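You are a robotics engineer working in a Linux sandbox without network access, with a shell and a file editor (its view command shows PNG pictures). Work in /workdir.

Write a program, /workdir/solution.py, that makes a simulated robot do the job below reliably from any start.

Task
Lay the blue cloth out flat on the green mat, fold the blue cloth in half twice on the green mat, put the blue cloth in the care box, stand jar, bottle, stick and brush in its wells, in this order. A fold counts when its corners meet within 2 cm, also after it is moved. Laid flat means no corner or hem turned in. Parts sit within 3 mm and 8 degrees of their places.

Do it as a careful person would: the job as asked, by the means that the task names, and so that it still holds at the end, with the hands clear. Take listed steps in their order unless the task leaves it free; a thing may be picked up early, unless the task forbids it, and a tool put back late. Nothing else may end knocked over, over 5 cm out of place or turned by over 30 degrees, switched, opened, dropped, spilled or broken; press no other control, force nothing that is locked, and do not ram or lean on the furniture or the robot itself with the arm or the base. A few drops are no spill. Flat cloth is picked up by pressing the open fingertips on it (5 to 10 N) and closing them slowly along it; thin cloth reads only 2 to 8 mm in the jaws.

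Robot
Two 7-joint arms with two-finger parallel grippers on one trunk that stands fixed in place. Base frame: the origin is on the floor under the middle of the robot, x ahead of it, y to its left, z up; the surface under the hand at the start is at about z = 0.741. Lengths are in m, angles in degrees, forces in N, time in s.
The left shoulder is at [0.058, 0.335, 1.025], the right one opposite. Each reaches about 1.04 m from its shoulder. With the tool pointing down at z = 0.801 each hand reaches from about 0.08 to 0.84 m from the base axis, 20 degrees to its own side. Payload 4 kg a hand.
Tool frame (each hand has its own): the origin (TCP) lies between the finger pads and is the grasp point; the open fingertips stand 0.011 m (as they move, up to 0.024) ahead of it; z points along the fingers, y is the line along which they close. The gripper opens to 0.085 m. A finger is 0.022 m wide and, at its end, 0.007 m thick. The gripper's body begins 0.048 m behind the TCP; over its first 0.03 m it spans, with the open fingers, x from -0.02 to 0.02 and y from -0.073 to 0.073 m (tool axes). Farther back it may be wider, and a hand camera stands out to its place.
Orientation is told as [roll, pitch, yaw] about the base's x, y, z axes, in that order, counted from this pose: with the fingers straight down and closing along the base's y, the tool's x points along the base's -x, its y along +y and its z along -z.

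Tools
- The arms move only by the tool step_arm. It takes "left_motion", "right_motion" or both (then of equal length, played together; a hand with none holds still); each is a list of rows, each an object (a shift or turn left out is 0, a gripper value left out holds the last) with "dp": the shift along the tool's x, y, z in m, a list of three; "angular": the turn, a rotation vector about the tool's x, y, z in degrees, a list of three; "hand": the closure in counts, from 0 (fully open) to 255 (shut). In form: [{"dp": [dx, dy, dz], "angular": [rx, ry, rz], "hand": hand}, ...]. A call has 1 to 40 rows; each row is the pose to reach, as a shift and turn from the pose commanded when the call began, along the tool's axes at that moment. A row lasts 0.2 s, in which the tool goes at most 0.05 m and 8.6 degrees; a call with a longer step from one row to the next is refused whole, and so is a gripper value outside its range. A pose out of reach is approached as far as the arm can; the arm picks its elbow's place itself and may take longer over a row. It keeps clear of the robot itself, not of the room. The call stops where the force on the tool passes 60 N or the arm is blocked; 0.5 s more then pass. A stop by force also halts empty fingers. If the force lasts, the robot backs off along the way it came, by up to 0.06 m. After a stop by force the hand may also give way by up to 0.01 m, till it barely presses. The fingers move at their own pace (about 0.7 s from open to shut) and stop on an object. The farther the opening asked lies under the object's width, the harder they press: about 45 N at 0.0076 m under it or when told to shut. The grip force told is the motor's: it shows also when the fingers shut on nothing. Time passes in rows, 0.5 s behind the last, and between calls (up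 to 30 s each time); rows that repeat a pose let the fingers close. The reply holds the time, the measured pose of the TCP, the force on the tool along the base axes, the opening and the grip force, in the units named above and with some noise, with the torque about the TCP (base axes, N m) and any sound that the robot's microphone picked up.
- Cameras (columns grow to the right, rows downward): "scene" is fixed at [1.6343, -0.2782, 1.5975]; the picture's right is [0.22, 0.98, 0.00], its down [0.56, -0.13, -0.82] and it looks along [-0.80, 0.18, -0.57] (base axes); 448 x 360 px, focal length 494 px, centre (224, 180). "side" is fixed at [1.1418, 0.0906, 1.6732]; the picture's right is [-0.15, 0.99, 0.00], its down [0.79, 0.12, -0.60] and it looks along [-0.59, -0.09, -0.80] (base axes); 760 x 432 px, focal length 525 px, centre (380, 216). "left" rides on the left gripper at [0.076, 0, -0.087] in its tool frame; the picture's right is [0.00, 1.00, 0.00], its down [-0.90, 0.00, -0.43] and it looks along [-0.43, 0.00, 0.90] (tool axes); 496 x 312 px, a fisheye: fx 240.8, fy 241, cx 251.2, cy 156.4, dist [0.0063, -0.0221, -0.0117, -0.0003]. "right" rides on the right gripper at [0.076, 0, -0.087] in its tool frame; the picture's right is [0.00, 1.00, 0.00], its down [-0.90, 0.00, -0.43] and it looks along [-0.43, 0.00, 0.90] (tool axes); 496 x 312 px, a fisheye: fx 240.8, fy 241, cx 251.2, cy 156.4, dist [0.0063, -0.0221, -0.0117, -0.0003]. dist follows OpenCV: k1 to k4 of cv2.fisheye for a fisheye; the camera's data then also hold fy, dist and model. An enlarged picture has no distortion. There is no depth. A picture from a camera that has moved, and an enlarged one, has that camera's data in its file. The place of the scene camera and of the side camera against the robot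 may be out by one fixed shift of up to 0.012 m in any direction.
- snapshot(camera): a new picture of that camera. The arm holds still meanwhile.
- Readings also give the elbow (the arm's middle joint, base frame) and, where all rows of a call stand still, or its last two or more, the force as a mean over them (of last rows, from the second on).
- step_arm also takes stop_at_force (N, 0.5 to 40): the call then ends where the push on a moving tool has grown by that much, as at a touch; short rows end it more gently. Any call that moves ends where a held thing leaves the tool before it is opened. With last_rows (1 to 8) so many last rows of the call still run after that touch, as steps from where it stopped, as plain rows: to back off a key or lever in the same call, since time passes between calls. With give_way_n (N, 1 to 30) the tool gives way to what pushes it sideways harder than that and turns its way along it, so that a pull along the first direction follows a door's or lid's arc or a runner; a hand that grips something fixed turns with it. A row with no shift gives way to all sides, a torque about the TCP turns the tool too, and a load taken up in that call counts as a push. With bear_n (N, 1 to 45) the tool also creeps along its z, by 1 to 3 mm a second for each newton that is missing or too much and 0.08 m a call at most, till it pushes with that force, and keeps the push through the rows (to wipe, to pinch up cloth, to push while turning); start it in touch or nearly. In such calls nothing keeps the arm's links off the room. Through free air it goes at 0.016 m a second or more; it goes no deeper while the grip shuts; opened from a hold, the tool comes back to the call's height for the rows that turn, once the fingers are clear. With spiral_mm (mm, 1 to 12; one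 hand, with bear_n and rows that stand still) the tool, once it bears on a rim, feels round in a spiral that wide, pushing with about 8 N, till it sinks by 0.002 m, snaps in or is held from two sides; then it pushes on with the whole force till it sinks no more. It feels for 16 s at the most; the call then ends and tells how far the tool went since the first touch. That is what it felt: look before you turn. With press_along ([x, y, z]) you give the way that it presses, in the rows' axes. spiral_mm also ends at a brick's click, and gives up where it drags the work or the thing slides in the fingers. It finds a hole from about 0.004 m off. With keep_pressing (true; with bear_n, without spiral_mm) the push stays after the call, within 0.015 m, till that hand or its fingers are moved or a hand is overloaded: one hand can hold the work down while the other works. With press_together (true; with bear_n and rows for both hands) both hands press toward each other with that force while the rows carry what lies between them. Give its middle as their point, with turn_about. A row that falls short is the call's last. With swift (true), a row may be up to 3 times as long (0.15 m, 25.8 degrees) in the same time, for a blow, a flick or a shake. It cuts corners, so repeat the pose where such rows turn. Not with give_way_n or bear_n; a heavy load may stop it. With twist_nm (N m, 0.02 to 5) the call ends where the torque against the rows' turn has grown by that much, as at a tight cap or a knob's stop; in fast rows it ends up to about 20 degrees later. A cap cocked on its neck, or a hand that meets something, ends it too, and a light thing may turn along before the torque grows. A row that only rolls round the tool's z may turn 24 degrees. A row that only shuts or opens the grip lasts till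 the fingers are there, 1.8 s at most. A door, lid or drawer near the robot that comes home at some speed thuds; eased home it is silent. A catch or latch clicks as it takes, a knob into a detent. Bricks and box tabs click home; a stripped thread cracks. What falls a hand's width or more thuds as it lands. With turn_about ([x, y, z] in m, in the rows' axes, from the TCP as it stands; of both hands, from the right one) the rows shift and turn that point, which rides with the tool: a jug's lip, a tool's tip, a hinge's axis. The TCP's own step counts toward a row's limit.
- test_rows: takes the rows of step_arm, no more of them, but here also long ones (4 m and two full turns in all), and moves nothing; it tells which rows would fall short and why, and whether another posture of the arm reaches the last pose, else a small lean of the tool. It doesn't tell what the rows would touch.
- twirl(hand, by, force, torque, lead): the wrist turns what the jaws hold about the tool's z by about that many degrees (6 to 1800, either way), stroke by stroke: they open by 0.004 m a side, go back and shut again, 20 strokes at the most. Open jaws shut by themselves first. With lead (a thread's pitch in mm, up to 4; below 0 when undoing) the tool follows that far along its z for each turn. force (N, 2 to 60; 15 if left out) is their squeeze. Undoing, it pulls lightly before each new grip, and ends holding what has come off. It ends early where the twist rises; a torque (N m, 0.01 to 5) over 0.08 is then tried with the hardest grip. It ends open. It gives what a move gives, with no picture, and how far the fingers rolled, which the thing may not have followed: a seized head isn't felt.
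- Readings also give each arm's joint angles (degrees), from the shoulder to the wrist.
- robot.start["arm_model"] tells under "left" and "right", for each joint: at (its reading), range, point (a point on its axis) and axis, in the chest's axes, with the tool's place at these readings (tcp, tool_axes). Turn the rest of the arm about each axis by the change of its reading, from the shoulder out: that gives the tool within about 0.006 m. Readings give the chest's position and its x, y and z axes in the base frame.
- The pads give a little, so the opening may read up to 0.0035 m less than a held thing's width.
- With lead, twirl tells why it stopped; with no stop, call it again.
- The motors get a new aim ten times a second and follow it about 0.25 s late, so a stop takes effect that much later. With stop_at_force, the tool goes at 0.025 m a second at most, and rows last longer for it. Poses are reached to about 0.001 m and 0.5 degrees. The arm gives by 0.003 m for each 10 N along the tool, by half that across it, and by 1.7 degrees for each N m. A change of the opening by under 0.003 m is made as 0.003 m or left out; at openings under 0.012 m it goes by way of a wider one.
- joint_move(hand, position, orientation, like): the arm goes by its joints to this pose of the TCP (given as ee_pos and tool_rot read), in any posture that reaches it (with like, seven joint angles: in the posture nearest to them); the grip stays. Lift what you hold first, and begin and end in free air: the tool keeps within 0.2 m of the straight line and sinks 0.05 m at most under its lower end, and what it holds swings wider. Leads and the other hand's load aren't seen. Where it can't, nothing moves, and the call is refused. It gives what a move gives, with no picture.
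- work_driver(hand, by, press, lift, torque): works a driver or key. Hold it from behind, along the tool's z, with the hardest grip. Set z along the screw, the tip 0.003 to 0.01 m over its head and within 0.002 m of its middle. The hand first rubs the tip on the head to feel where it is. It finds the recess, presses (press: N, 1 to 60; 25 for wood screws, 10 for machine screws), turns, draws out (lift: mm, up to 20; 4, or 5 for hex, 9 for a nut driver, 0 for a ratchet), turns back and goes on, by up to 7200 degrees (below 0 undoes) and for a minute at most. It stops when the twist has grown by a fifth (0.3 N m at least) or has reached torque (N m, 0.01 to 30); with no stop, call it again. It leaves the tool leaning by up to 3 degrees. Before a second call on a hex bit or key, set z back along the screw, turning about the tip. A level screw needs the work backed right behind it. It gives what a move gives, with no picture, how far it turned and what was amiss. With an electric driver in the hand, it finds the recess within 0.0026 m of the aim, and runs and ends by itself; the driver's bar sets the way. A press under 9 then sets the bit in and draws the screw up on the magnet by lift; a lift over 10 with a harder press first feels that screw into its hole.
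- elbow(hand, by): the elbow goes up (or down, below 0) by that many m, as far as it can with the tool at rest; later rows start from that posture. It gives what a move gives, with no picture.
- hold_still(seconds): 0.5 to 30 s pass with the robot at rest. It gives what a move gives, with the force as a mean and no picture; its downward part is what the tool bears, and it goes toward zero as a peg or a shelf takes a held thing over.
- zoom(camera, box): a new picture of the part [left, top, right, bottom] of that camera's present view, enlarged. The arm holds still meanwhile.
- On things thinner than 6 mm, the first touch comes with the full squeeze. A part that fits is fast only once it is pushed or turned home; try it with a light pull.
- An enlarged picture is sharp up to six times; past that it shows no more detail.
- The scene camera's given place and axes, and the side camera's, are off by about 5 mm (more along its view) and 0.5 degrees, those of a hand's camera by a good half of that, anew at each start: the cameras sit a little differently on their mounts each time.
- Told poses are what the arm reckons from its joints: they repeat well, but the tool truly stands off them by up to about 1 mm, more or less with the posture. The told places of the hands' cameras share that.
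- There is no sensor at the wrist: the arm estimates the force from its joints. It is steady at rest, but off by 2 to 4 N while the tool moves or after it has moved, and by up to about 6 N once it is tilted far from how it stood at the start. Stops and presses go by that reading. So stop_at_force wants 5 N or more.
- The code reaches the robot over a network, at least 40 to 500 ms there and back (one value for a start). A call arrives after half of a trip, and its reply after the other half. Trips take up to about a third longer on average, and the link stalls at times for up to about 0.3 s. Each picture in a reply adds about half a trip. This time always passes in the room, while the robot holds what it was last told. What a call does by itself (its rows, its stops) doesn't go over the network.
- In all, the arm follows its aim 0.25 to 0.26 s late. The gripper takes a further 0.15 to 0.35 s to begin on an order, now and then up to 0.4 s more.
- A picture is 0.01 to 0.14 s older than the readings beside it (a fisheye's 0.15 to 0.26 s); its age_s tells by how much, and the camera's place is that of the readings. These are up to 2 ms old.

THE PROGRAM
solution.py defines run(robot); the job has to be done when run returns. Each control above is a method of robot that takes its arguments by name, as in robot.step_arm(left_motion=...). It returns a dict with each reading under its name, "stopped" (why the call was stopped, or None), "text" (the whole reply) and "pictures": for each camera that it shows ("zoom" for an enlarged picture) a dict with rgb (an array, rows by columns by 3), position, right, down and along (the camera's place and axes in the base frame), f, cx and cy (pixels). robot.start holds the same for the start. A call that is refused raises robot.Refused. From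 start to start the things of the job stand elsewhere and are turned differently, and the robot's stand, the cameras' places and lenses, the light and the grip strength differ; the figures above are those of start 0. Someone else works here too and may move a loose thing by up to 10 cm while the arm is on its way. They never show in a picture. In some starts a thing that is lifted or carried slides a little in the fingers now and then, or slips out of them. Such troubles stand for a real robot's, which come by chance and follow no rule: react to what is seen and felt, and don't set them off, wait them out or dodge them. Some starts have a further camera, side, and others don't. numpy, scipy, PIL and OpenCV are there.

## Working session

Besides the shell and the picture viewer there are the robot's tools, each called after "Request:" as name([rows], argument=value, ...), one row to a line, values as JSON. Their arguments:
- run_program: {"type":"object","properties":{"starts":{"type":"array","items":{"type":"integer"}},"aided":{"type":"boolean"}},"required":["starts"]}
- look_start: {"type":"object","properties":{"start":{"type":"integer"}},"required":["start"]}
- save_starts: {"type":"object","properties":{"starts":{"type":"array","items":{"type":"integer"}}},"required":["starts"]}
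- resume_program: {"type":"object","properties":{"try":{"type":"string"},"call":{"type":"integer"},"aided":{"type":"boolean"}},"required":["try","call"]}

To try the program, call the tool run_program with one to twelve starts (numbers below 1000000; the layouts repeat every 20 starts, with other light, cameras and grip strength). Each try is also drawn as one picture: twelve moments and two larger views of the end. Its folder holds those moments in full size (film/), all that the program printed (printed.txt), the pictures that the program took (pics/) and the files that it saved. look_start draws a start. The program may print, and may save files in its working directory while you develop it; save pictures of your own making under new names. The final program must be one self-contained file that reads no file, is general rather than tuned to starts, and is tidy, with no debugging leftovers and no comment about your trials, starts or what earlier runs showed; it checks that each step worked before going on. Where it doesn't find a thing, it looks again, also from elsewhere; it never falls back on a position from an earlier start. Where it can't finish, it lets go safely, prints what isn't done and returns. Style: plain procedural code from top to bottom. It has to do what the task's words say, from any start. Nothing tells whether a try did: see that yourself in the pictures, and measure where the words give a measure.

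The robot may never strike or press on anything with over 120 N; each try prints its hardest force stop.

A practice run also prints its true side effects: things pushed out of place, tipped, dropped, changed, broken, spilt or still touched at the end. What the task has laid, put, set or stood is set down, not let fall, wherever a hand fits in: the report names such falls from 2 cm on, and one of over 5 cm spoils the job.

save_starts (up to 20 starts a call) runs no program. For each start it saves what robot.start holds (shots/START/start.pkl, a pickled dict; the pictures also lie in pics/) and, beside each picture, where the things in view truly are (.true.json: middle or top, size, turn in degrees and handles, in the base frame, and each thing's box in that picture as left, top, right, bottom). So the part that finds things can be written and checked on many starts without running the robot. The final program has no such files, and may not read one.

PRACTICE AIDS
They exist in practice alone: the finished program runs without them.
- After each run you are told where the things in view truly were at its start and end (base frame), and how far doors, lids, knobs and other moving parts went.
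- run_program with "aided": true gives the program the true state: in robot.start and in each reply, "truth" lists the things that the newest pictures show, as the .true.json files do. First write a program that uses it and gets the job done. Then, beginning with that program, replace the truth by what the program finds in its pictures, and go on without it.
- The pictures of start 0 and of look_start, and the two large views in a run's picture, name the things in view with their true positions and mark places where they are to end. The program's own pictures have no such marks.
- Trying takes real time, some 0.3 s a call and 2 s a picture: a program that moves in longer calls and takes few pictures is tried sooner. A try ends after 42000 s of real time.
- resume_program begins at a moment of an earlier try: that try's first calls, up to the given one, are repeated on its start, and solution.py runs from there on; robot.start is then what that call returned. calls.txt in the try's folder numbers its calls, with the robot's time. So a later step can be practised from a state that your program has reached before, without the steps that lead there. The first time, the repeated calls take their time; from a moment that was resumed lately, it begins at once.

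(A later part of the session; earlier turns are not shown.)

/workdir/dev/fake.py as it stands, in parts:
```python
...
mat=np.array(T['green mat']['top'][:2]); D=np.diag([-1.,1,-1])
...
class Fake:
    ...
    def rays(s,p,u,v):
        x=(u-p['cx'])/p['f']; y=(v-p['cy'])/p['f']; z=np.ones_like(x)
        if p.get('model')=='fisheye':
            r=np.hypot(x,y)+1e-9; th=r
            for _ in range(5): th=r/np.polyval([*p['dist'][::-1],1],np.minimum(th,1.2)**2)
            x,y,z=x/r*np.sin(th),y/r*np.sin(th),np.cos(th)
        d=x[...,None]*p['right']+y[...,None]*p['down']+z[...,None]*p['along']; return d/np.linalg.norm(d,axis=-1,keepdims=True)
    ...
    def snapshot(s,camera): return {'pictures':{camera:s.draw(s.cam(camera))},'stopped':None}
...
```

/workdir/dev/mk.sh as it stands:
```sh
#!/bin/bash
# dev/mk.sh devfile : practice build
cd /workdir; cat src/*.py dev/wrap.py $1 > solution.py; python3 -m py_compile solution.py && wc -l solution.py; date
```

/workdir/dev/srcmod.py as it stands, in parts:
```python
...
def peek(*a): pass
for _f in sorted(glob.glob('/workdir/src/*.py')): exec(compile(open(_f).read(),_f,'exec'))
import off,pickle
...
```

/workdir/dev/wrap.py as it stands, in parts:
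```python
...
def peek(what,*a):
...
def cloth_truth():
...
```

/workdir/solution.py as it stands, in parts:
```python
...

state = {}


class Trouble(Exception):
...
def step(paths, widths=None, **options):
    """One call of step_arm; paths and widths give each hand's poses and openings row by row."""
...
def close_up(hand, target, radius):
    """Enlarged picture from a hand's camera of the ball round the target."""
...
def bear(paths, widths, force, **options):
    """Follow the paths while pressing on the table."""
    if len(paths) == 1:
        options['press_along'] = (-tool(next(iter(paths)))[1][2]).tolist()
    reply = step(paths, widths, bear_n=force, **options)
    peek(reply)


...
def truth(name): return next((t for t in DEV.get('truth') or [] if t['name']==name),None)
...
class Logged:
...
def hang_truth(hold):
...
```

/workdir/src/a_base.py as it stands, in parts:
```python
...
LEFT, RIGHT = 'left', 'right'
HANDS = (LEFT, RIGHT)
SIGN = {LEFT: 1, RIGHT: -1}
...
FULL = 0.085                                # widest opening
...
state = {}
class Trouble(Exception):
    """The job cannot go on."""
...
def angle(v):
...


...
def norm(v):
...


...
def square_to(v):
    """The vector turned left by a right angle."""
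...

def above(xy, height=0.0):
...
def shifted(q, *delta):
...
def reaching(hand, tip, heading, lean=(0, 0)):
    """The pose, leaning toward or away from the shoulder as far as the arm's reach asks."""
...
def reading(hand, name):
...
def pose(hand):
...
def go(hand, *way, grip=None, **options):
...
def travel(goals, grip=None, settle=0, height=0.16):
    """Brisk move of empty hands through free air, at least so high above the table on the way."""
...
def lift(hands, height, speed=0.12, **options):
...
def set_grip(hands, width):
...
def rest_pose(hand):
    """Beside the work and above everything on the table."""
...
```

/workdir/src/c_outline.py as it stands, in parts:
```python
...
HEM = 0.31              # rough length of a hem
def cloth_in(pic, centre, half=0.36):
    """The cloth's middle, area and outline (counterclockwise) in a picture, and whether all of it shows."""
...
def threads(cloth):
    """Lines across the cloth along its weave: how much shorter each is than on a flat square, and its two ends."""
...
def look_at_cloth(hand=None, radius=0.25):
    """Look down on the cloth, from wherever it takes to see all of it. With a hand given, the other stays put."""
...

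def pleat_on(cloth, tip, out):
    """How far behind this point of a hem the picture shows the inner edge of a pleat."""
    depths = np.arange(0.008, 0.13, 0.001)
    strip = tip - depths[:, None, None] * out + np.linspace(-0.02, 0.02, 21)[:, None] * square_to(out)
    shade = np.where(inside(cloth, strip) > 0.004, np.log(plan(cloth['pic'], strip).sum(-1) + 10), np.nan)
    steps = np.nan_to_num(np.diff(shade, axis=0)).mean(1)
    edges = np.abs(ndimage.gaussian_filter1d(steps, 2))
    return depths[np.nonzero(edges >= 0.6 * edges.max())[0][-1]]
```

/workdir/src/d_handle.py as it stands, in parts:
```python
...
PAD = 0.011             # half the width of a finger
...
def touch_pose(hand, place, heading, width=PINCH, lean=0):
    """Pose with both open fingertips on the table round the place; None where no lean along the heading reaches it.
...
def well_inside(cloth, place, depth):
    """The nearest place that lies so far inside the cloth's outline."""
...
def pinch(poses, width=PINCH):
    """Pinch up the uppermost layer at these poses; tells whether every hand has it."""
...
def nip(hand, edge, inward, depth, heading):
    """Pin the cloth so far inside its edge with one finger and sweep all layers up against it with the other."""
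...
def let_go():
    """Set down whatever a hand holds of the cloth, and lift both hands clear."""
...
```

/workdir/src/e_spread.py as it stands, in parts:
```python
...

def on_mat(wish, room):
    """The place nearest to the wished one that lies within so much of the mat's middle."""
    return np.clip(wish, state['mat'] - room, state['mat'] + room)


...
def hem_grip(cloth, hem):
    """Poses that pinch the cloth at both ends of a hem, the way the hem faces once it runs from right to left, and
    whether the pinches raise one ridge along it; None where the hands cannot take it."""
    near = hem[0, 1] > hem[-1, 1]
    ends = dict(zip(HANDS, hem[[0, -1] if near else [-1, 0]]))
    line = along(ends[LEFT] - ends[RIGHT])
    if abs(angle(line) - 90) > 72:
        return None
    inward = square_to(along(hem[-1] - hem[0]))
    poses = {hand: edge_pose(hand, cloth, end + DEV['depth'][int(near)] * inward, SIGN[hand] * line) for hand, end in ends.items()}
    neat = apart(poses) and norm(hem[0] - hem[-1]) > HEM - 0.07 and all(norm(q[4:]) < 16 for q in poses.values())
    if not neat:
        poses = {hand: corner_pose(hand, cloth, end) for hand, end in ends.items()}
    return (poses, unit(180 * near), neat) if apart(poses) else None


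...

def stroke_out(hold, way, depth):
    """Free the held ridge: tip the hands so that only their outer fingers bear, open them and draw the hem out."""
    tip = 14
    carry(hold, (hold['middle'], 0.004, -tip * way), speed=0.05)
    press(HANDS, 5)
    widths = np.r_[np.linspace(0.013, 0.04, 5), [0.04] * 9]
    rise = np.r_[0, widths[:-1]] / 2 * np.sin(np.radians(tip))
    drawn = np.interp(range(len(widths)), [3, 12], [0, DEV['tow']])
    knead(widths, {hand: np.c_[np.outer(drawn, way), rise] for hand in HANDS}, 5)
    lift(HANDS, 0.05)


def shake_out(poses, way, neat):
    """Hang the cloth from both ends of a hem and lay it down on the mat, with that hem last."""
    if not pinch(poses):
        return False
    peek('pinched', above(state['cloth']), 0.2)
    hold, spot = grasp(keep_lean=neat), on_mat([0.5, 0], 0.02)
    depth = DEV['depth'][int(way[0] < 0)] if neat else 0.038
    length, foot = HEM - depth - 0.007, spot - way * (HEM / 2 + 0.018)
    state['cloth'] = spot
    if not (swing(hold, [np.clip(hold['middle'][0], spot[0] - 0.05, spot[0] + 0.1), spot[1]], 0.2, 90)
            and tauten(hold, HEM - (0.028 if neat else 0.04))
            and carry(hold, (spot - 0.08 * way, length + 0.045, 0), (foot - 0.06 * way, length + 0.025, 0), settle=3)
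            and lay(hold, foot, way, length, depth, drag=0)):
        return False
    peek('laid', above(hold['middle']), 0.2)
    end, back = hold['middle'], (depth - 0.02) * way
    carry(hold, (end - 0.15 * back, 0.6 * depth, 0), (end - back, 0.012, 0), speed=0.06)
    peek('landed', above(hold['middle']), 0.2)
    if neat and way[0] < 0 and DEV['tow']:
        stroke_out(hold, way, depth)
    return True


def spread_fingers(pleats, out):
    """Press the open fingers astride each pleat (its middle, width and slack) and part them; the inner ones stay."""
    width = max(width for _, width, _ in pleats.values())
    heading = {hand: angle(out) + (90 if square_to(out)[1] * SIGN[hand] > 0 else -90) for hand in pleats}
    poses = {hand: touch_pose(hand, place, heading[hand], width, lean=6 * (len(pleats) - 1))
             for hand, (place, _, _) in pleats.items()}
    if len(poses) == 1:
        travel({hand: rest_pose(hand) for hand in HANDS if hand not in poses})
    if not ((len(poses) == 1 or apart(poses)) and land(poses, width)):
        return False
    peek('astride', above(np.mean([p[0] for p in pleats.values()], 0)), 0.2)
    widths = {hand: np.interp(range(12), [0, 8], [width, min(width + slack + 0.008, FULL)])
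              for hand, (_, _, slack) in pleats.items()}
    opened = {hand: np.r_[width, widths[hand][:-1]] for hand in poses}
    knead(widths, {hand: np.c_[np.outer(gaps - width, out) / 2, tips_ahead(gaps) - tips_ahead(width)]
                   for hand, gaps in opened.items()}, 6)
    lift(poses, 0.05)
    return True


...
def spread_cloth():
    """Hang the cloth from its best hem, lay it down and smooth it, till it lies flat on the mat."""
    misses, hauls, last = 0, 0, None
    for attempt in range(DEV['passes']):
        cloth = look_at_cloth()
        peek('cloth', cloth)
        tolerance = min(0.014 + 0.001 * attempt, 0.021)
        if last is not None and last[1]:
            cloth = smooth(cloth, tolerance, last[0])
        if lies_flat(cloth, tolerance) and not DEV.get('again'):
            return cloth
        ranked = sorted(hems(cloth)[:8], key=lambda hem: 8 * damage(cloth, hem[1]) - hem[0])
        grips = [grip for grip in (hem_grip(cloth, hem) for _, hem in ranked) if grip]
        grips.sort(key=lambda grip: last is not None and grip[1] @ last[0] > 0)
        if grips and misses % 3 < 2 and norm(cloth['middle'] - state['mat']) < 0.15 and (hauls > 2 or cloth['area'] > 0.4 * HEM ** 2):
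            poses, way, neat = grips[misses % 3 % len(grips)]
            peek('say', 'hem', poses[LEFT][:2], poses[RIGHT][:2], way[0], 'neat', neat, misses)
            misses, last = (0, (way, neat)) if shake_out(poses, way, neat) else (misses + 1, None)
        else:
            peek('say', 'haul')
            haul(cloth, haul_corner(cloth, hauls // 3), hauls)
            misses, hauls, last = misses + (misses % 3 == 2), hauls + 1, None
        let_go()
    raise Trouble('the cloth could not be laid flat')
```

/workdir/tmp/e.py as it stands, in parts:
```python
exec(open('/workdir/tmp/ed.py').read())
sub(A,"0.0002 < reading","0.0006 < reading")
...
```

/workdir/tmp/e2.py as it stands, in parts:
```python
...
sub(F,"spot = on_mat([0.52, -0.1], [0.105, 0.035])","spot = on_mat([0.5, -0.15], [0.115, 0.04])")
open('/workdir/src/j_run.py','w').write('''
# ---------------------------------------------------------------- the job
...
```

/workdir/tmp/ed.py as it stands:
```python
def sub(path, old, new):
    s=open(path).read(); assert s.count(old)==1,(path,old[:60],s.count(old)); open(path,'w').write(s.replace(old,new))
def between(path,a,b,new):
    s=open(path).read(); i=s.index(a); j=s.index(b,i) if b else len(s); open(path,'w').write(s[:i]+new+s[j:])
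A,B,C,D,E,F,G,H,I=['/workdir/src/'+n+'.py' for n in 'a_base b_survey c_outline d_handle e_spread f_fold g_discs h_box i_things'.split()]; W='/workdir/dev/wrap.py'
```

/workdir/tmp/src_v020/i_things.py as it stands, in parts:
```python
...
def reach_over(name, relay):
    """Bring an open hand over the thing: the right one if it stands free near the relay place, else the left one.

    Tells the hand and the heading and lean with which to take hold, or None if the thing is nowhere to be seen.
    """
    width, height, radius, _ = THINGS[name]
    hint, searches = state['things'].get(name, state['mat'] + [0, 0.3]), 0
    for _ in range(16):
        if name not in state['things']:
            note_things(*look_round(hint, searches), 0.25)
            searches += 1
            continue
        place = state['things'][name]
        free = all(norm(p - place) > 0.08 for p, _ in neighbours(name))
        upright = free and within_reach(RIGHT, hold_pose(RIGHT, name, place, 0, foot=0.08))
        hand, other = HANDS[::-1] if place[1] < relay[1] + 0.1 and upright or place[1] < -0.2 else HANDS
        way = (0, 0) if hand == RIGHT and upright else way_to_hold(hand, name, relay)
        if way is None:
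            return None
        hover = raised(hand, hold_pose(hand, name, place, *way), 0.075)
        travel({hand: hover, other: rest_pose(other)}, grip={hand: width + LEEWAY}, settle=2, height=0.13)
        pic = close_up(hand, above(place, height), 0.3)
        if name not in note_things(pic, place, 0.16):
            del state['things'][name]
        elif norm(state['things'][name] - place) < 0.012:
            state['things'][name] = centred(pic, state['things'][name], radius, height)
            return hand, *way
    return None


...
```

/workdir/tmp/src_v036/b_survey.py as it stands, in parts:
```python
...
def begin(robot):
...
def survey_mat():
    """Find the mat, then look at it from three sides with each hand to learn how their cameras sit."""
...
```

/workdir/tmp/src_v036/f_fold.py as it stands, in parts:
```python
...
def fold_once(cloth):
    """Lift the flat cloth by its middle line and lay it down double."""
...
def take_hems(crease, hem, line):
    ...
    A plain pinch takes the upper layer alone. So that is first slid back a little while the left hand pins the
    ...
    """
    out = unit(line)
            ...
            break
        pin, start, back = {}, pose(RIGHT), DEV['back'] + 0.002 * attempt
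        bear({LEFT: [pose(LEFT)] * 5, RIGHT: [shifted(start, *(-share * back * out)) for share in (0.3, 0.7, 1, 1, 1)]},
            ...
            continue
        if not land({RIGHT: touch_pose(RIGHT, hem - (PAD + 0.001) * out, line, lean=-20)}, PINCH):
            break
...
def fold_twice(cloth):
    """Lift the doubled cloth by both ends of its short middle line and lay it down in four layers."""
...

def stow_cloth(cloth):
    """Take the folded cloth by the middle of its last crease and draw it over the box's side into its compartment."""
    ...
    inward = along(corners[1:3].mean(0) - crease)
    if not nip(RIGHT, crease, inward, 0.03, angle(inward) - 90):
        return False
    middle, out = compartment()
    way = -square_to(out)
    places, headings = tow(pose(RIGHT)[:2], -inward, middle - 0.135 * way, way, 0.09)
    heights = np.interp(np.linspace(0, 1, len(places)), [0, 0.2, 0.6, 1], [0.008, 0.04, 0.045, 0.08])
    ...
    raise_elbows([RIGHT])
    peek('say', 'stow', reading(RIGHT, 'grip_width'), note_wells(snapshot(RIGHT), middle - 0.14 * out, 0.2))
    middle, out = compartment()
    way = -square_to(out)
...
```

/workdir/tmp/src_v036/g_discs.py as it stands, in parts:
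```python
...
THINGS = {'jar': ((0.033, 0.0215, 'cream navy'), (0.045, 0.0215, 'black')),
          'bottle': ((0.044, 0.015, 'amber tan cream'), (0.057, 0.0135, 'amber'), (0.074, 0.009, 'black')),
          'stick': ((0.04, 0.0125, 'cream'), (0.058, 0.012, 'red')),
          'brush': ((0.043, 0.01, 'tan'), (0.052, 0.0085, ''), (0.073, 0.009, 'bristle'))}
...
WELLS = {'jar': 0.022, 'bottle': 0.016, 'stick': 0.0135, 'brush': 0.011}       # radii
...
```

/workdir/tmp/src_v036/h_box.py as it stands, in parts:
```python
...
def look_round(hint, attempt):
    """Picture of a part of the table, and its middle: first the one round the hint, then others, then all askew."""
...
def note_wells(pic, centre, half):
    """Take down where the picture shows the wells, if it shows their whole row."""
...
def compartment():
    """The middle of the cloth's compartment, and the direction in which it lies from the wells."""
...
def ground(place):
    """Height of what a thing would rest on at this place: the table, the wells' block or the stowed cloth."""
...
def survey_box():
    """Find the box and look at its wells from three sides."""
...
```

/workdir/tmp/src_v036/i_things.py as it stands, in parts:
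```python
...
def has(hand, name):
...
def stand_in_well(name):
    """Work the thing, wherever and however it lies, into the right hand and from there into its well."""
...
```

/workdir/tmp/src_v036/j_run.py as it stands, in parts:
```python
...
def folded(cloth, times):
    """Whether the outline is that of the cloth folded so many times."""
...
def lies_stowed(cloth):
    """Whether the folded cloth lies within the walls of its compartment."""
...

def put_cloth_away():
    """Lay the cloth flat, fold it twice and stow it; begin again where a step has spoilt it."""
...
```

View /workdir/tmp/t.png

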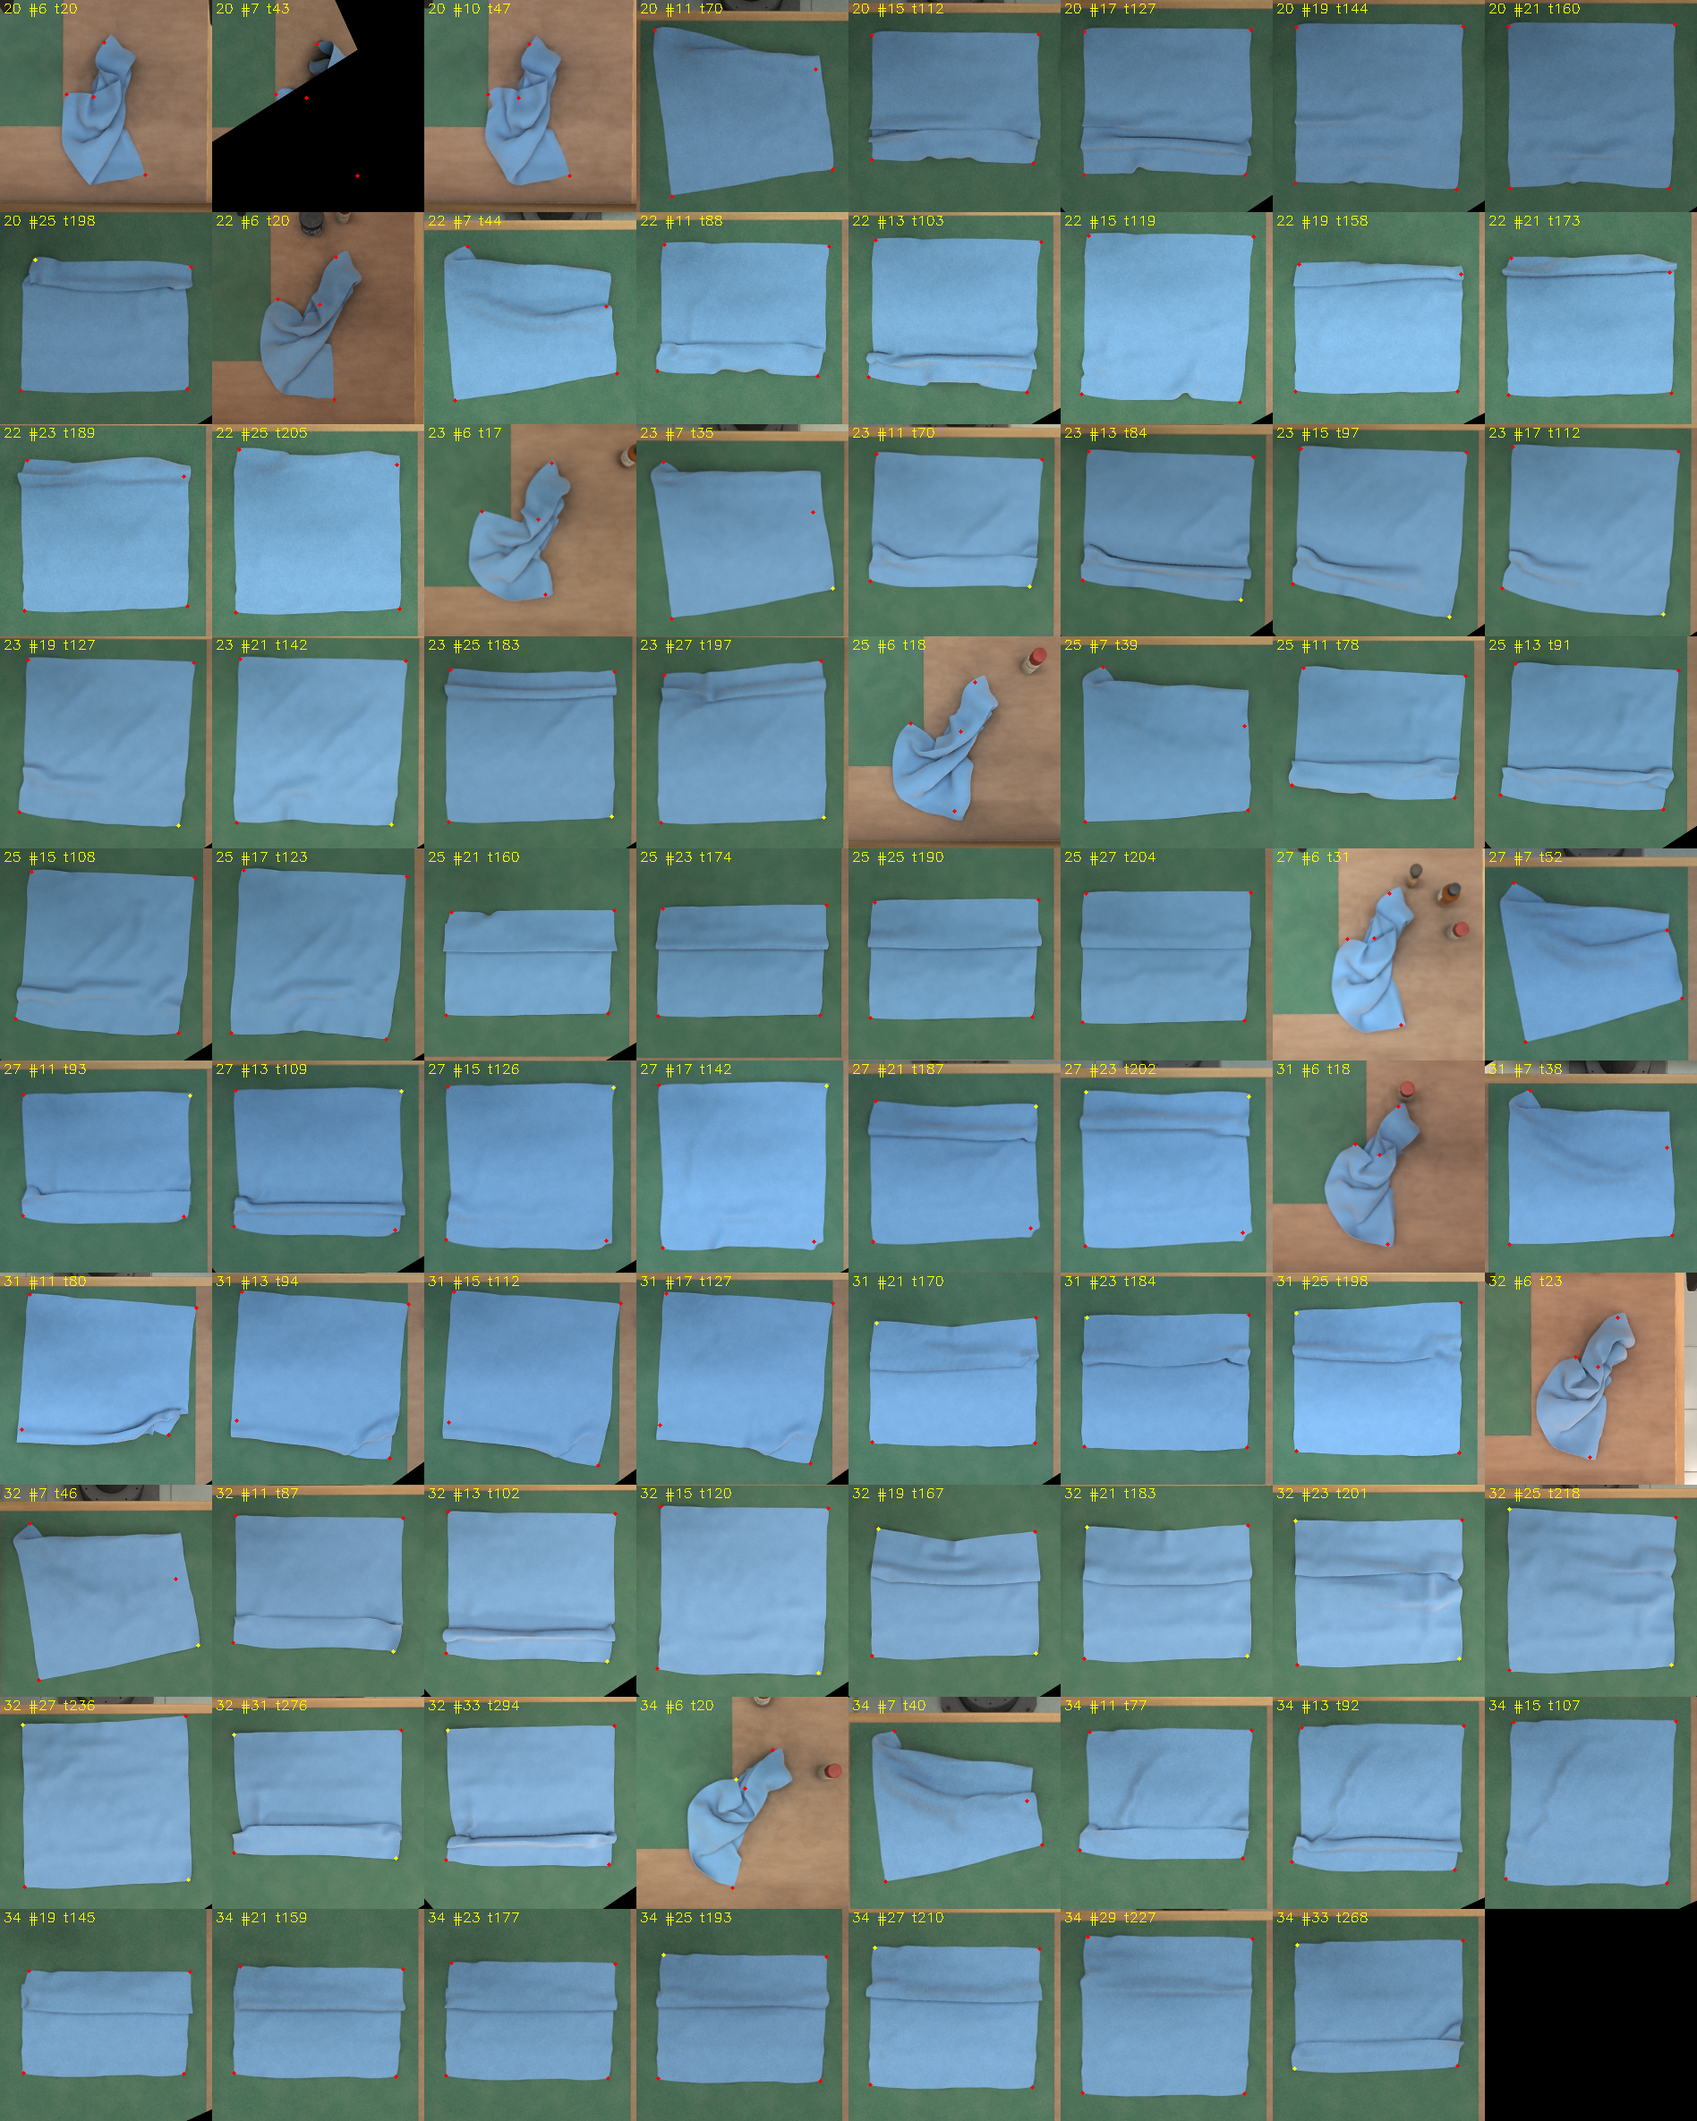

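```bash
cd /workdir; cp -r src tmp/src_v038; cat dev/wrap.py; cat dev/fake.py | head -70; cat > tmp/e39.py <<'EOF'
exec(open('/workdir/tmp/ed.py').read())
sub(E,"end + DEV['depth'][int(near)] * inward, SIGN[hand] * line) for hand, end in ends.items()}","end + FLAP * inward, SIGN[hand] * line) for hand, end in ends.items()}")
sub(E,"def on_mat(wish, room):","FLAP = 0.056            # the cloth is hung from a ridge so far inside a hem\n\n\ndef on_mat(wish, room):")
sub(E,"if abs(angle(line) - 90) > 72:","if abs(angle(line) - 90) > 72 or norm(hem[0] - hem[-1]) > HEM + 0.045:")
between(E,"def stroke_out(","def shake_out(","")
sub(E,"depth = DEV['depth'][int(way[0] < 0)] if neat else 0.038","depth = FLAP if neat else 0.038")
sub(E,"    if neat and way[0] < 0 and DEV['tow']:\n        stroke_out(hold, way, depth)\n","")
for t in ("    peek('pinched', above(state['cloth']), 0.2)\n","    peek('laid', above(hold['middle']), 0.2)\n","    peek('landed', above(hold['middle']), 0.2)\n","    peek('astride', above(np.mean([p[0] for p in pleats.values()], 0)), 0.2)\n"): sub(E,t,"")
sub(E,"for _ in range(5):\n        short, ends = threads(cloth)","for _ in range(7):\n        short, ends = threads(cloth)")
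sub(E,"range(DEV['passes'])","range(16)")
sub(E," and not DEV.get('again')","")
sub(F,"DEV['back'] + 0.002 * attempt","0.015 + 0.002 * attempt")
sub(F,"hem - (PAD + 0.001) * out, line, lean=-20","hem - (PAD - 0.001) * out, line, lean=-20")
sub(F,"def stow_cloth(cloth):","def stow_cloth(cloth, attempt):")
sub(F,"""    if not nip(RIGHT, crease, inward, 0.03, angle(inward) - 90):
        return False
""","""    aside = (0, 0.015, -0.015)[attempt % 3] * square_to(inward)
    if not nip(RIGHT, crease + aside, inward, min(0.03 + 0.007 * attempt, 0.05), angle(inward) - 90):
        return False
""")
sub(F,"middle - 0.135 * way, way, 0.09)","middle - 0.135 * way, way, 0.09)")
sub(F,"    peek('say', 'stow', reading(RIGHT, 'grip_width'), note_wells(snapshot(RIGHT), middle - 0.14 * out, 0.2))\n","    note_wells(snapshot(RIGHT), middle - 0.14 * out, 0.2)\n")
open('/workdir/src/h_box.py','a').write('''

def check_box():
    """Look whether the wells are still where they were, and survey the box anew if not."""
    known = state['wells']
    if note_wells(*look_round(known['bottle'], 0), 0.25) and all(
            norm(state['wells'][name] - known[name]) < 0.008 for name in WELLS):
        state['wells'] = known
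    else:
        survey_box()
''')
J='/workdir/src/j_run.py'
s=open(J).read(); s=s[:s.index('def put_cloth_away')]+'''def fetch_back(cloth):
    """Pinch up a cloth that lies badly in or on the box and bring it back to the mat."""
    for attempt in range(3):
        middle, out = compartment()
        if cloth['outline'][:, 1].min() > middle[1] + 0.11:
            return
        place = well_inside(cloth, middle if ground(cloth['middle']) else cloth['middle'], 0.03 + 0.01 * attempt)
        q = touch_pose(RIGHT, place, angle(out))
        if q is not None and pinch({RIGHT: shifted(q, 0, 0, ground(place))}):
            go(RIGHT, reaching(RIGHT, above(place, 0.36), angle(out)), speed=0.1)
        let_go()
        cloth = look_at_cloth()


def put_cloth_away():
    """Lay the cloth flat, fold it twice and stow it; begin again where a step has spoilt it."""
    cloth, folds, attempt = spread_cloth(), 0, 0
    for _ in range(20):
        if folds == 0:
            fold_once(cloth)
        elif folds == 1:
            fold_twice(cloth)
        else:
            stow_cloth(cloth, attempt)
        let_go()
        cloth = look_at_cloth(radius=(0.21, 0.15, 0.16)[folds])
        peek('cloth', cloth); peek('quarter', above(state['cloth']), 0.14); peek('say', 'FOLDS', folds, cloth_truth())
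        if folds == 2 and lies_stowed(cloth):
            return
        attempt += 1
        if folds < 2 and folded(cloth, folds + 1):
            folds, attempt = folds + 1, 0
        elif not folded(cloth, folds) or np.abs(cloth['outline'] - state['mat']).max() > state['mat size']:
            fetch_back(cloth)
            cloth, folds, attempt = spread_cloth(), 0, 0
    raise Trouble('the cloth could not be folded and stowed')


def withdraw():
    """Set down what the hands hold and take them clear of the work."""
    for hand in HANDS:
        if any(has(hand, name) for name in THINGS) and reading(hand, 'grip_force') > 5:
            go(hand, shifted(pose(hand), 0, 0, state['table'] - pose(hand)[2]), speed=0.025, stop_at_force=6)
            set_grip([hand], reading(hand, 'grip_width') + 0.012)
            lift([hand], 0.08)
    let_go()
    travel({hand: rest_pose(hand) for hand in HANDS}, grip={hand: FULL for hand in HANDS})


def run(robot):
    begin(robot)
    to_do = ['blue cloth', *THINGS]
    try:
        survey_mat()
        survey_box()
        find_cloth()
        put_cloth_away()
        to_do.remove('blue cloth')
        check_box()
        for name in THINGS:
            stand_in_well(name)
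            to_do.remove(name)
    except (Trouble, robot.Refused) as trouble:
        print(f'Stopped: {trouble}. Not in the box: {", ".join(to_do)}.')
    try:
        withdraw()
    except robot.Refused as refusal:
        print(f'The hands could not be taken clear: {refusal}')
'''
open(J,'w').write(s)
sub(C,"def pleat_on(",'''def find_cloth():
    """Take down roughly where the cloth lies, looking round the table if the fixed camera does not show it."""
    cloth = cloth_in(snapshot('scene'), state['mat'], 0.6)
    for attempt in range(12):
        if cloth:
            state['cloth'] = cloth['middle']
            return
        cloth = cloth_in(*look_round(state['mat'], attempt))
    raise Trouble('the cloth was not found')


def pleat_on(''')
EOF
python3 tmp/e39.py; grep -n "DEV\[" src/*.py; grep -n "THINGS =" -A8 src/g_discs.py
```

```text
# ---- practice only
import pickle, sys
LOG=[]; DEV={}
def peek(what,*a):
    if isinstance(what,dict):
        extra={k:v for k,v in what.items() if 'reach' in k or 'sound' in k}
        if (what['stopped'] or extra) and 'as much as was asked' not in str(what['stopped']): print('  !',what['time'],DEV['who'],str(what['stopped'])[:70],str(list(extra.values()))[:130] if extra else '')
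    elif what=='say': open('notes.txt','a').write(' '.join(str(np.round(x,4).tolist() if isinstance(x,(np.ndarray,float)) else x) for x in (state['now']['time'],*a))+'\n')
    elif what=='cloth':
        C=quadrangle(a[0]); mm=lambda v:np.round(v*1000).astype(int).tolist(); peek('say','cloth',cloth_truth(),'sides',mm(norm(np.roll(C,-1,0)-C)),'gaps',mm(missing(a[0])),'slack',mm(threads(a[0])[0].max()))
    elif what=='score': pass
    elif what=='data': LOG.append((a[0],a[1],DEV.get('truth'))); pickle.dump(LOG,open('log.pkl','wb'))
    else:
        P=np.array(a[0],float); rad=a[1] if len(a)>1 else 0.2; cam=a[2] if len(a)>2 else 'scene'
        pic=DEV['pics'].get(cam)
        if pic is None: return
        DEV['tag']=what
        if cam in HANDS: call('zoom',camera=cam,box=[170,120,330,280]); return
        uv=project(pic,P); r=pic['f']*rad/np.linalg.norm(P-pic['position']); H,Wd=pic['rgb'].shape[:2]
        try: call('zoom',camera=cam,box=[int(max(0,uv[0]-r)),int(max(0,uv[1]-r)),int(min(Wd,uv[0]+r)),int(min(H,uv[1]+r))])
        except Exception as e: print('peek',e)
def truth(name): return next((t for t in DEV.get('truth') or [] if t['name']==name),None)
def cloth_truth():
    c=truth('blue cloth')
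    if c is None: return None
    C=np.array(c['own_corners']); return (c['lies_open'],np.round(np.linalg.norm(C[:,None]-C[None],axis=2)[np.triu_indices(4,1)]*1000).astype(int).tolist())
class Logged:
    def __init__(s,r):
        s.r=r; s.start=r.start; s.Refused=r.Refused; DEV['truth']=r.start.get('truth'); DEV['pics']=dict(r.start.get('pictures',{})); DEV['n']=0
    def __getattr__(s,name):
        def f(**kw):
            fr=sys._getframe(1); names=[]
            while fr and len(names)<8: names.append(fr.f_code.co_name); fr=fr.f_back
            names=[n for n in names if not n.startswith('<') and n not in('call','step','move','go','travel','snapshot','close_up','peek')]
            DEV['who']='/'.join(names[:2][::-1]); r=getattr(s.r,name)(**kw); DEV['n']+=1
            if 'truth' in r: DEV['truth']=r['truth']
            if 'right_elbow' in r:
                open('steps.txt','a').write(f"{DEV['n']} {r['time']} {name} {DEV['who']} L{r['left_ee_pos']} {r['left_grip_width']} R{r['right_ee_pos']} {r['right_grip_width']} e{r['right_elbow'][1]} j{[round(x) for x in r['left_joint angles'][:3]+r['right_joint angles'][:3]]} {str(r['stopped'])[:50]} {(truth('blue cloth') or {}).get('own_corners')}\n")
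                if state['mat'].any(): DEV['wall']=min(DEV.get('wall',(9,)),(round(float(r['right_elbow'][1]-state['mat'][1]+0.56),3),r['time']))
            if name in('zoom','snapshot'):
                cam=kw['camera']; p=dict(r['pictures']['zoom' if name=='zoom' else cam]); p['rgb']=cv2.imencode('.png',p['rgb'])[1]; p['cam']=cam; p['n']=DEV['n']; p['time']=state['now']['time']
                if cam in HANDS: p['tcp'],p['axes']=tool(cam); p['mount']=state['mount'][cam]; p['width']=reading(cam,'grip_width')
                p['state']=pickle.loads(pickle.dumps({k:v for k,v in state.items() if k not in('robot','now','lens')}))
                LOG.append((DEV.pop('tag',DEV['who']),p,DEV['truth'])); pickle.dump(LOG,open('log.pkl','wb'))
            return r
        return f
KEYS=[[0.61, 0.0, 0.78, 0.292], [0.61, 0.05, 0.753, 0.34], [0.56, -0.1, 0.689, 0.198], [0.56, -0.05, 0.662, 0.196], [0.61, -0.1, 0.75, 0.194], [0.51, -0.1, 0.675, 0.167], [0.56, -0.1, 0.674, 0.183], [0.61, -0.05, 0.707, 0.236], [0.51, -0.15, 0.659, 0.123], [0.61, -0.15, 0.734, 0.141], [0.71, -0.1, 0.833, 0.165], [0.56, -0.05, 0.699, 0.183], [0.61, 0.0, 0.713, 0.323], [0.61, 0.0, 0.749, 0.252], [0.66, -0.1, 0.784, 0.129], [0.51, 0.0, 0.669, 0.289], [0.51, -0.05, 0.63, 0.254], [0.51, 0.0, 0.613, 0.265], [0.56, -0.1, 0.674, 0.253], [0.66, 0.0, 0.799, 0.238]]
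def which():
    T={t['name']:t for t in state['robot'].start['truth']}
    return int(np.argmin(np.linalg.norm(np.array(KEYS)-(T['green mat']['top'][:2]+T['blue cloth']['centre'][:2]),axis=1)))
NAMES={'jar':'polish jar','bottle':'dip bottle','stick':'rouge stick','brush':'dusting brush'}
def off_truth(name,q):
    t=truth(NAMES[name]); return None if t is None else (np.round((np.array(t['centre'][:2])-q[:2])*1000).astype(int).tolist(),t['foot_top_z'][0],t['tilt'])
def well_error(name):
    t=truth('care box')
    return None if t is None else np.round((state['wells'][name]-t['top'][:2]-[-0.14,dict(jar=.07,bottle=.0116,stick=-.0382,brush=-.0828)[name]])*1000,1).tolist()
def hang_truth(hold):
    C=np.array(truth('blue cloth')['own_corners'])-pose(RIGHT)[:3]; u=unit(hold['line'])
    return [[int(1000*v) for v in (c[:2]@u,c[2],c[:2]@square_to(u))] for c in C[[1,0,3,2]]]
# kinematic stand-in: python3 dev/fake.py [layout] ; runs solution.py against a drawn table
import sys,pickle,json,os,numpy as np,cv2
from scipy.spatial.transform import Rotation as Rot
sys.path.insert(0,'/workdir'); os.chdir('/workdir/tmp')
import solution as S
K=int(sys.argv[1]) if len(sys.argv)>1 else 0
st=pickle.load(open(f'/workdir/shots/{K}/start.pkl','rb')); T={t['name']:t for t in json.load(open(f'/workdir/shots/{K}/pics/000_scene.true.json'))['things']}
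mat=np.array(T['green mat']['top'][:2]); D=np.diag([-1.,1,-1])
def rect(c,a,b,deg=0):
    e=S.unit(deg); n=S.square_to(e); return np.array([c+e*a*i+n*b*j for i,j in((-1,-1),(1,-1),(1,1),(-1,1))])
class Fake:
    class Refused(Exception): pass
    def __init__(s):
        s.start=dict(st,truth=list(T.values())); s.t=0
        s.p={h:np.array(st[h+'_ee_pos']) for h in S.HANDS}; s.R={h:Rot.from_euler('xyz',st[h+'_tool_rot'],degrees=True).as_matrix()@D for h in S.HANDS}
        s.head={h:180*round((S.angle(s.p[h][:2]-[.058,.335*S.SIGN[h]])-S.SIGN[h]*(8+st[h+'_joint angles'][6]))/180) for h in S.HANDS}; s.w={h:0.085 for h in S.HANDS}; s.n=0; s.has={}; s.items={n:np.r_[T[v]['centre'][:2],0.741] for n,v in S.NAMES.items()}
        c=np.array(T['blue cloth']['own_corners'])[:,:2]; s.poly=np.array([c[3],c[3]+[0.08,-0.03],c[3]+[0.16,-0.01],c[2],c[0]+[0.03,0.04],c[0],c[1]])
    def reply(s,stopped=None):
        r={'time':round(s.t,1),'stopped':stopped,'text':'','truth':list(T.values())}
        for h in S.HANDS:
            r[h+'_ee_pos']=s.p[h].tolist(); r[h+'_tool_rot']=Rot.from_matrix(s.R[h]@D).as_euler('xyz',degrees=True).tolist(); r[h+'_grip_width']=s.w[h]; r[h+'_grip_force']=30.; r[h+'_contact_force']=[0,0,0]; r[h+'_torque']=[0,0,0]; r[h+'_elbow']=((S.shoulder(h)+s.p[h]-0.31*s.R[h][:,2])/2+[0,0,0.3]).tolist() if 'chest' in S.state else [0,0,0]
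            r[h+'_joint angles']=[0]*6+[S.SIGN[h]*(S.bearing(h,s.p[h])-s.head[h])-8]
        return r
    def step_arm(s,**kw):
        s.n+=1; k=3 if kw.get('swift') else 1; ns=set(); who=[]; fr=sys._getframe(1)
        while fr: who.append(fr.f_code.co_name); fr=fr.f_back
        for h in S.HANDS:
            rows=kw.get(h+'_motion')
            if not rows: continue
            json.dumps(rows); ns.add(len(rows)); p0,R0=s.p[h],s.R[h]; warn=None
            for i,row in enumerate(rows):
                p=p0+R0@row.get('dp',[0,0,0]); R=R0@Rot.from_rotvec(row.get('angular',[0,0,0]),degrees=True).as_matrix()
                d=np.linalg.norm(p-s.p[h]); a=np.degrees(Rot.from_matrix(s.R[h].T@R).magnitude())
                if d>0.05*k or a>8.6*k: raise Fake.Refused(f'row {i} {d} {a} {who[:6]}')
                pp=s.p[h]; s.p[h],s.R[h]=p,R; z=R[:,2]; lean=S.along(z[:2])*np.degrees(np.arctan2(np.hypot(*z[:2]),-z[2]))
                s.head[h]+=S.wrap(S.angle(S.tilt(lean).T@R[:,0])-s.head[h]); w=np.linalg.norm(p-0.31*z-S.shoulder(h))
                if not 0.295<w<0.72: warn=f'stretch {w:.3f}'
                if abs(s.head[h]-S.bearing(h,p))>166: warn=f'heading {s.head[h]:.0f}'
                if s.has.get(h): s.items[s.has[h]]=s.items[s.has[h]]+p-pp
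                if 'hand' in row:
                    want=0.085*(1-row['hand']/255); lim=s.held(h,who); s.w[h]=max(want,lim); s.has[h]=s.near if want<lim else None
            if warn: print('  fake:',h,warn,[n for n in who[1:9] if n not in('f','call','step','move')])
        assert len(ns)==1 and max(ns)<=40; s.t+=0.2*max(ns)+0.6
        c=S.on_mat([0.58,0],0.02)
        if 'haul' in who and 'bear' in who: s.poly=S.on_mat([0.5,0],0.02)+np.array([[-0.15,-0.15],[0.17,-0.14],[0.15,0.17],[-0.1,0.15],[-0.13,0.05]])
        if 'spread_fingers' in who and 'lift' in who: s.poly=rect(c,0.158,0.158,2)
        if 'lay' in who or 'stow_cloth' in who:
            if 'fold_once' in who: s.poly=rect(S.on_mat([0.5,-0.15],[0.115,0.04]),0.078,0.157,1)
            elif 'fold_twice' in who: s.poly=rect(S.on_mat([0.6,0],[0.045,0.04]),0.08,0.08,45)
            elif 'stow_cloth' in who: s.poly=rect(mat+[0.005,-0.345],0.08,0.08,0)
            else: s.poly=rect(c,0.158,0.158,2); s.poly[K%4]+=(c-s.poly[K%4])*([0.18,0.02] if K%3 else [0.02,0.18])
        return s.reply()
    def held(s,h,who):
        tip=s.p[h]+0.012*s.R[h][:,2]
        for n,I in s.items.items():
            if s.has.get(h)==n or (np.linalg.norm(tip[:2]-I[:2])<0.012 and I[2]<tip[2]<I[2]+0.06): s.near=n; return S.width_of(n)
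        s.near=None
        return 0.003 if tip[2]<0.78 or s.w[h]<0.004 else 0
    def elbow(s,hand,by): s.t+=1.5; return s.reply()
    def joint_move(s,hand,position,orientation,like): s.p[hand]=np.array(position); s.R[hand]=Rot.from_euler('xyz',orientation,degrees=True).as_matrix()@D; s.head[hand]=0; return s.reply()
    def hold_still(s,seconds): s.t+=seconds; return s.reply()
    def cam(s,c):
        p=dict(st['pictures'][c])
        if c in S.HANDS: R=s.R[c]; p.update(position=s.p[c]+R@S.CAMERA,right=R@[0,1,0],down=R@[-0.902,0,-0.431],along=R@[-0.431,0,0.902])
        return p
    def rays(s,p,u,v):
        x=(u-p['cx'])/p['f']; y=(v-p['cy'])/p['f']; z=np.ones_like(x)
        if p.get('model')=='fisheye':
            r=np.hypot(x,y)+1e-9; th=r
            for _ in range(5): th=r/np.polyval([*p['dist'][::-1],1],np.minimum(th,1.2)**2)
src/f_fold.py:44:    DEV['tag'] = 'under'
src/f_fold.py:74:        DEV['tag'] = 'heel'; close_up(RIGHT, above(hem), 0.05)
5:THINGS = {'jar': ((0.033, 0.0215, 'cream navy'), (0.045, 0.0215, 'black')),
6-          'bottle': ((0.044, 0.015, 'amber tan cream'), (0.057, 0.0135, 'amber'), (0.074, 0.009, 'black')),
7-          'stick': ((0.04, 0.0125, 'cream'), (0.058, 0.012, 'red')),
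8-          'brush': ((0.043, 0.01, 'tan'), (0.052, 0.0085, ''), (0.073, 0.009, 'bristle'))}
9-# The tints of each colour, from shaded to lit.
10-SHADES = {'black': ((0.05, 0.06, 3.3), (-0.01, -0.03, 5.0)), 'navy': ((-0.3, -0.4, 3.4), (-0.25, -0.3, 4.3)),
11-          'cream': ((0.12, 0.36, 4.4), (0.1, 0.28, 5.6)), 'amber': ((0.95, 0.95, 3.6), (1.1, 1.25, 4.5)),
12-          'red': ((1.65, 0.45, 3.6), (1.15, 0.18, 4.8)), 'tan': ((0.62, 0.88, 4.0), (0.45, 0.7, 5.25)),
13-          'bristle': ((0.3, 0.4, 3.5), (0.22, 0.26, 4.55)), 'wood': ((0.42, 0.45, 4.3), (0.42, 0.39, 5.2))}
```

```bash
cd /workdir; cat > tmp/e39b.py <<'EOF'
exec(open('/workdir/tmp/ed.py').read())
J='/workdir/src/j_run.py'
sub(A,"\nstate = {}\n","PATIENCE = 1500                             # seconds after which the cloth is given up\n\nstate = {}\n")
sub(E,"""    for attempt in range(16):
        cloth = look_at_cloth()""","""    for attempt in range(30):
        if state['now']['time'] > PATIENCE:
            break
        cloth = look_at_cloth()""")
sub(J,"    for _ in range(20):\n        if folds == 0:","    while attempt < 8:\n        if folds == 0:")
sub(F,"        DEV['tag'] = 'heel'; close_up(RIGHT, above(hem), 0.05)\n","        peek('heel', above(hem), 0.05, RIGHT)\n")
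sub(F,"    DEV['tag'] = 'under'\n","    peek('tag', 'under')\n")
sub(W,"    elif what=='score': pass\n","    elif what=='tag': DEV['tag']=a[0]\n    elif what=='heel': DEV['tag']=what; close_up(RIGHT,a[0],a[1])\n")
sub(W,"def hang_truth(hold):\n","def hang_truth(hold):\n    if truth('blue cloth') is None: return None\n")
sub(W,"        pic=DEV['pics'].get(cam)\n","        pic=DEV['pics'].get(cam)\n        if not DEV.get('truth'): return\n")
EOF
python3 tmp/e39b.py
cat > dev/u12.py <<'EOF'
_run=run; PATIENCE=480
def run(robot):
    try: _run(Logged(robot))
    except Exception as e:
        import traceback; print('CRASH',state['now']['time'],traceback.format_exc()[-500:])
    print('done',state['done'],'wall',DEV.get('wall'))
EOF
cat > dev/final.py <<'EOF'
# strips the practice hooks: python3 dev/final.py [out]
import glob,re,sys
s=''.join(open(f).read() for f in sorted(glob.glob('/workdir/src/*.py')))
s=s.replace("    reply = step(paths, widths, bear_n=force, **options)\n","    step(paths, widths, bear_n=force, **options)\n")
s=''.join(l for l in s.splitlines(True) if not l.strip().startswith('peek('))
assert 'peek' not in s and 'DEV' not in s and 'truth' not in s
out=sys.argv[1] if len(sys.argv)>1 else '/workdir/solution.py'
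open(out,'w').write(s); compile(s,out,'exec'); print(out,len(s.splitlines()),'lines; longest',max(map(len,s.splitlines())))
EOF
python3 dev/final.py tmp/final.py; bash dev/mk.sh dev/u12.py; sed -n 70,140p dev/fake.py; timeout 500 python3 dev/fake.py 3 2>&1 | tail -20
```

```text
tmp/final.py 1699 lines; longest 134
1797 solution.py
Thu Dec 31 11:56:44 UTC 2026
            for _ in range(5): th=r/np.polyval([*p['dist'][::-1],1],np.minimum(th,1.2)**2)
            x,y,z=x/r*np.sin(th),y/r*np.sin(th),np.cos(th)
        d=x[...,None]*p['right']+y[...,None]*p['down']+z[...,None]*p['along']; return d/np.linalg.norm(d,axis=-1,keepdims=True)
    def draw(s,p):
        tex=np.zeros((1600,1600,3),np.uint8); tex[:]=(160,128,103); px=lambda P:np.round((np.array(P)+[0.2,0.8])[:,::-1]*1000).astype(np.int32)
        cv2.fillPoly(tex,[px(rect(mat,.21,.21))],(86,124,99)); cv2.fillPoly(tex,[px(s.poly)],(110,160,220)) if not(p['position'][2]<0.93 and s.w['right']<0.01) else None
        H,W=p['rgb'].shape[:2]; d=s.rays(p,*np.meshgrid(np.arange(W)*1.,np.arange(H)*1.)); P=p['position']+d*((0.741-p['position'][2])/np.minimum(d[...,2:],-1e-3))
        im=cv2.remap(tex,((P[...,1]+0.8)*1000).astype(np.float32),((P[...,0]+0.2)*1000).astype(np.float32),1)
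        def at(z): return (p['position']+d*((z-p['position'][2])/np.minimum(d[...,2:],-1e-3)))[...,:2]
        Q=at(0.768)-mat-[-0.135,-0.345]; im[(abs(Q[...,0])<0.03)&(abs(Q[...,1])<0.1)]=(200,188,162)
        for y,r in zip((.07,.0116,-.0382,-.0828),S.WELLS.values()): im[np.linalg.norm(Q-[0,y],axis=-1)<r]=(120,112,96)
        for n,I in s.items.items():
            z0=0
            for z1,r,c in S.THINGS[n]:
                t=np.mean(S.SHADES[(c or 'wood').split()[0]],0); g=np.exp(t[2]); col=np.array([g*np.exp(t[0]/2),g,g/np.exp(t[1]/2)])-8
                for z in np.linspace(z0,z1,5): im[np.linalg.norm(at(I[2]+z)-I[:2],axis=-1)<r]=col
                z0=z1
        p['rgb']=im; return p
    def snapshot(s,camera): return {'pictures':{camera:s.draw(s.cam(camera))},'stopped':None}
    def zoom(s,camera,box):
        p=s.cam(camera); a=s.rays(p,np.array((box[0]+box[2])/2),np.array((box[1]+box[3])/2)); r=np.cross(p['down'],a); r/=np.linalg.norm(r)
        q=dict(rgb=np.zeros((496,496,3)),position=p['position'],along=a,right=r,down=np.cross(a,r),f=248/np.tan((box[2]-box[0])/2/p['f']),cx=248,cy=248)
        return {'pictures':{'zoom':s.draw(q)},'stopped':None}
f=Fake(); S.run(f); print('calls',f.n,'time',round(f.t))
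Stopped: the cloth could not be laid flat. Not in the box: blue cloth, jar, bottle, stick, brush.
done [] wall (0.228, 23.7)
calls 249 time 498
```

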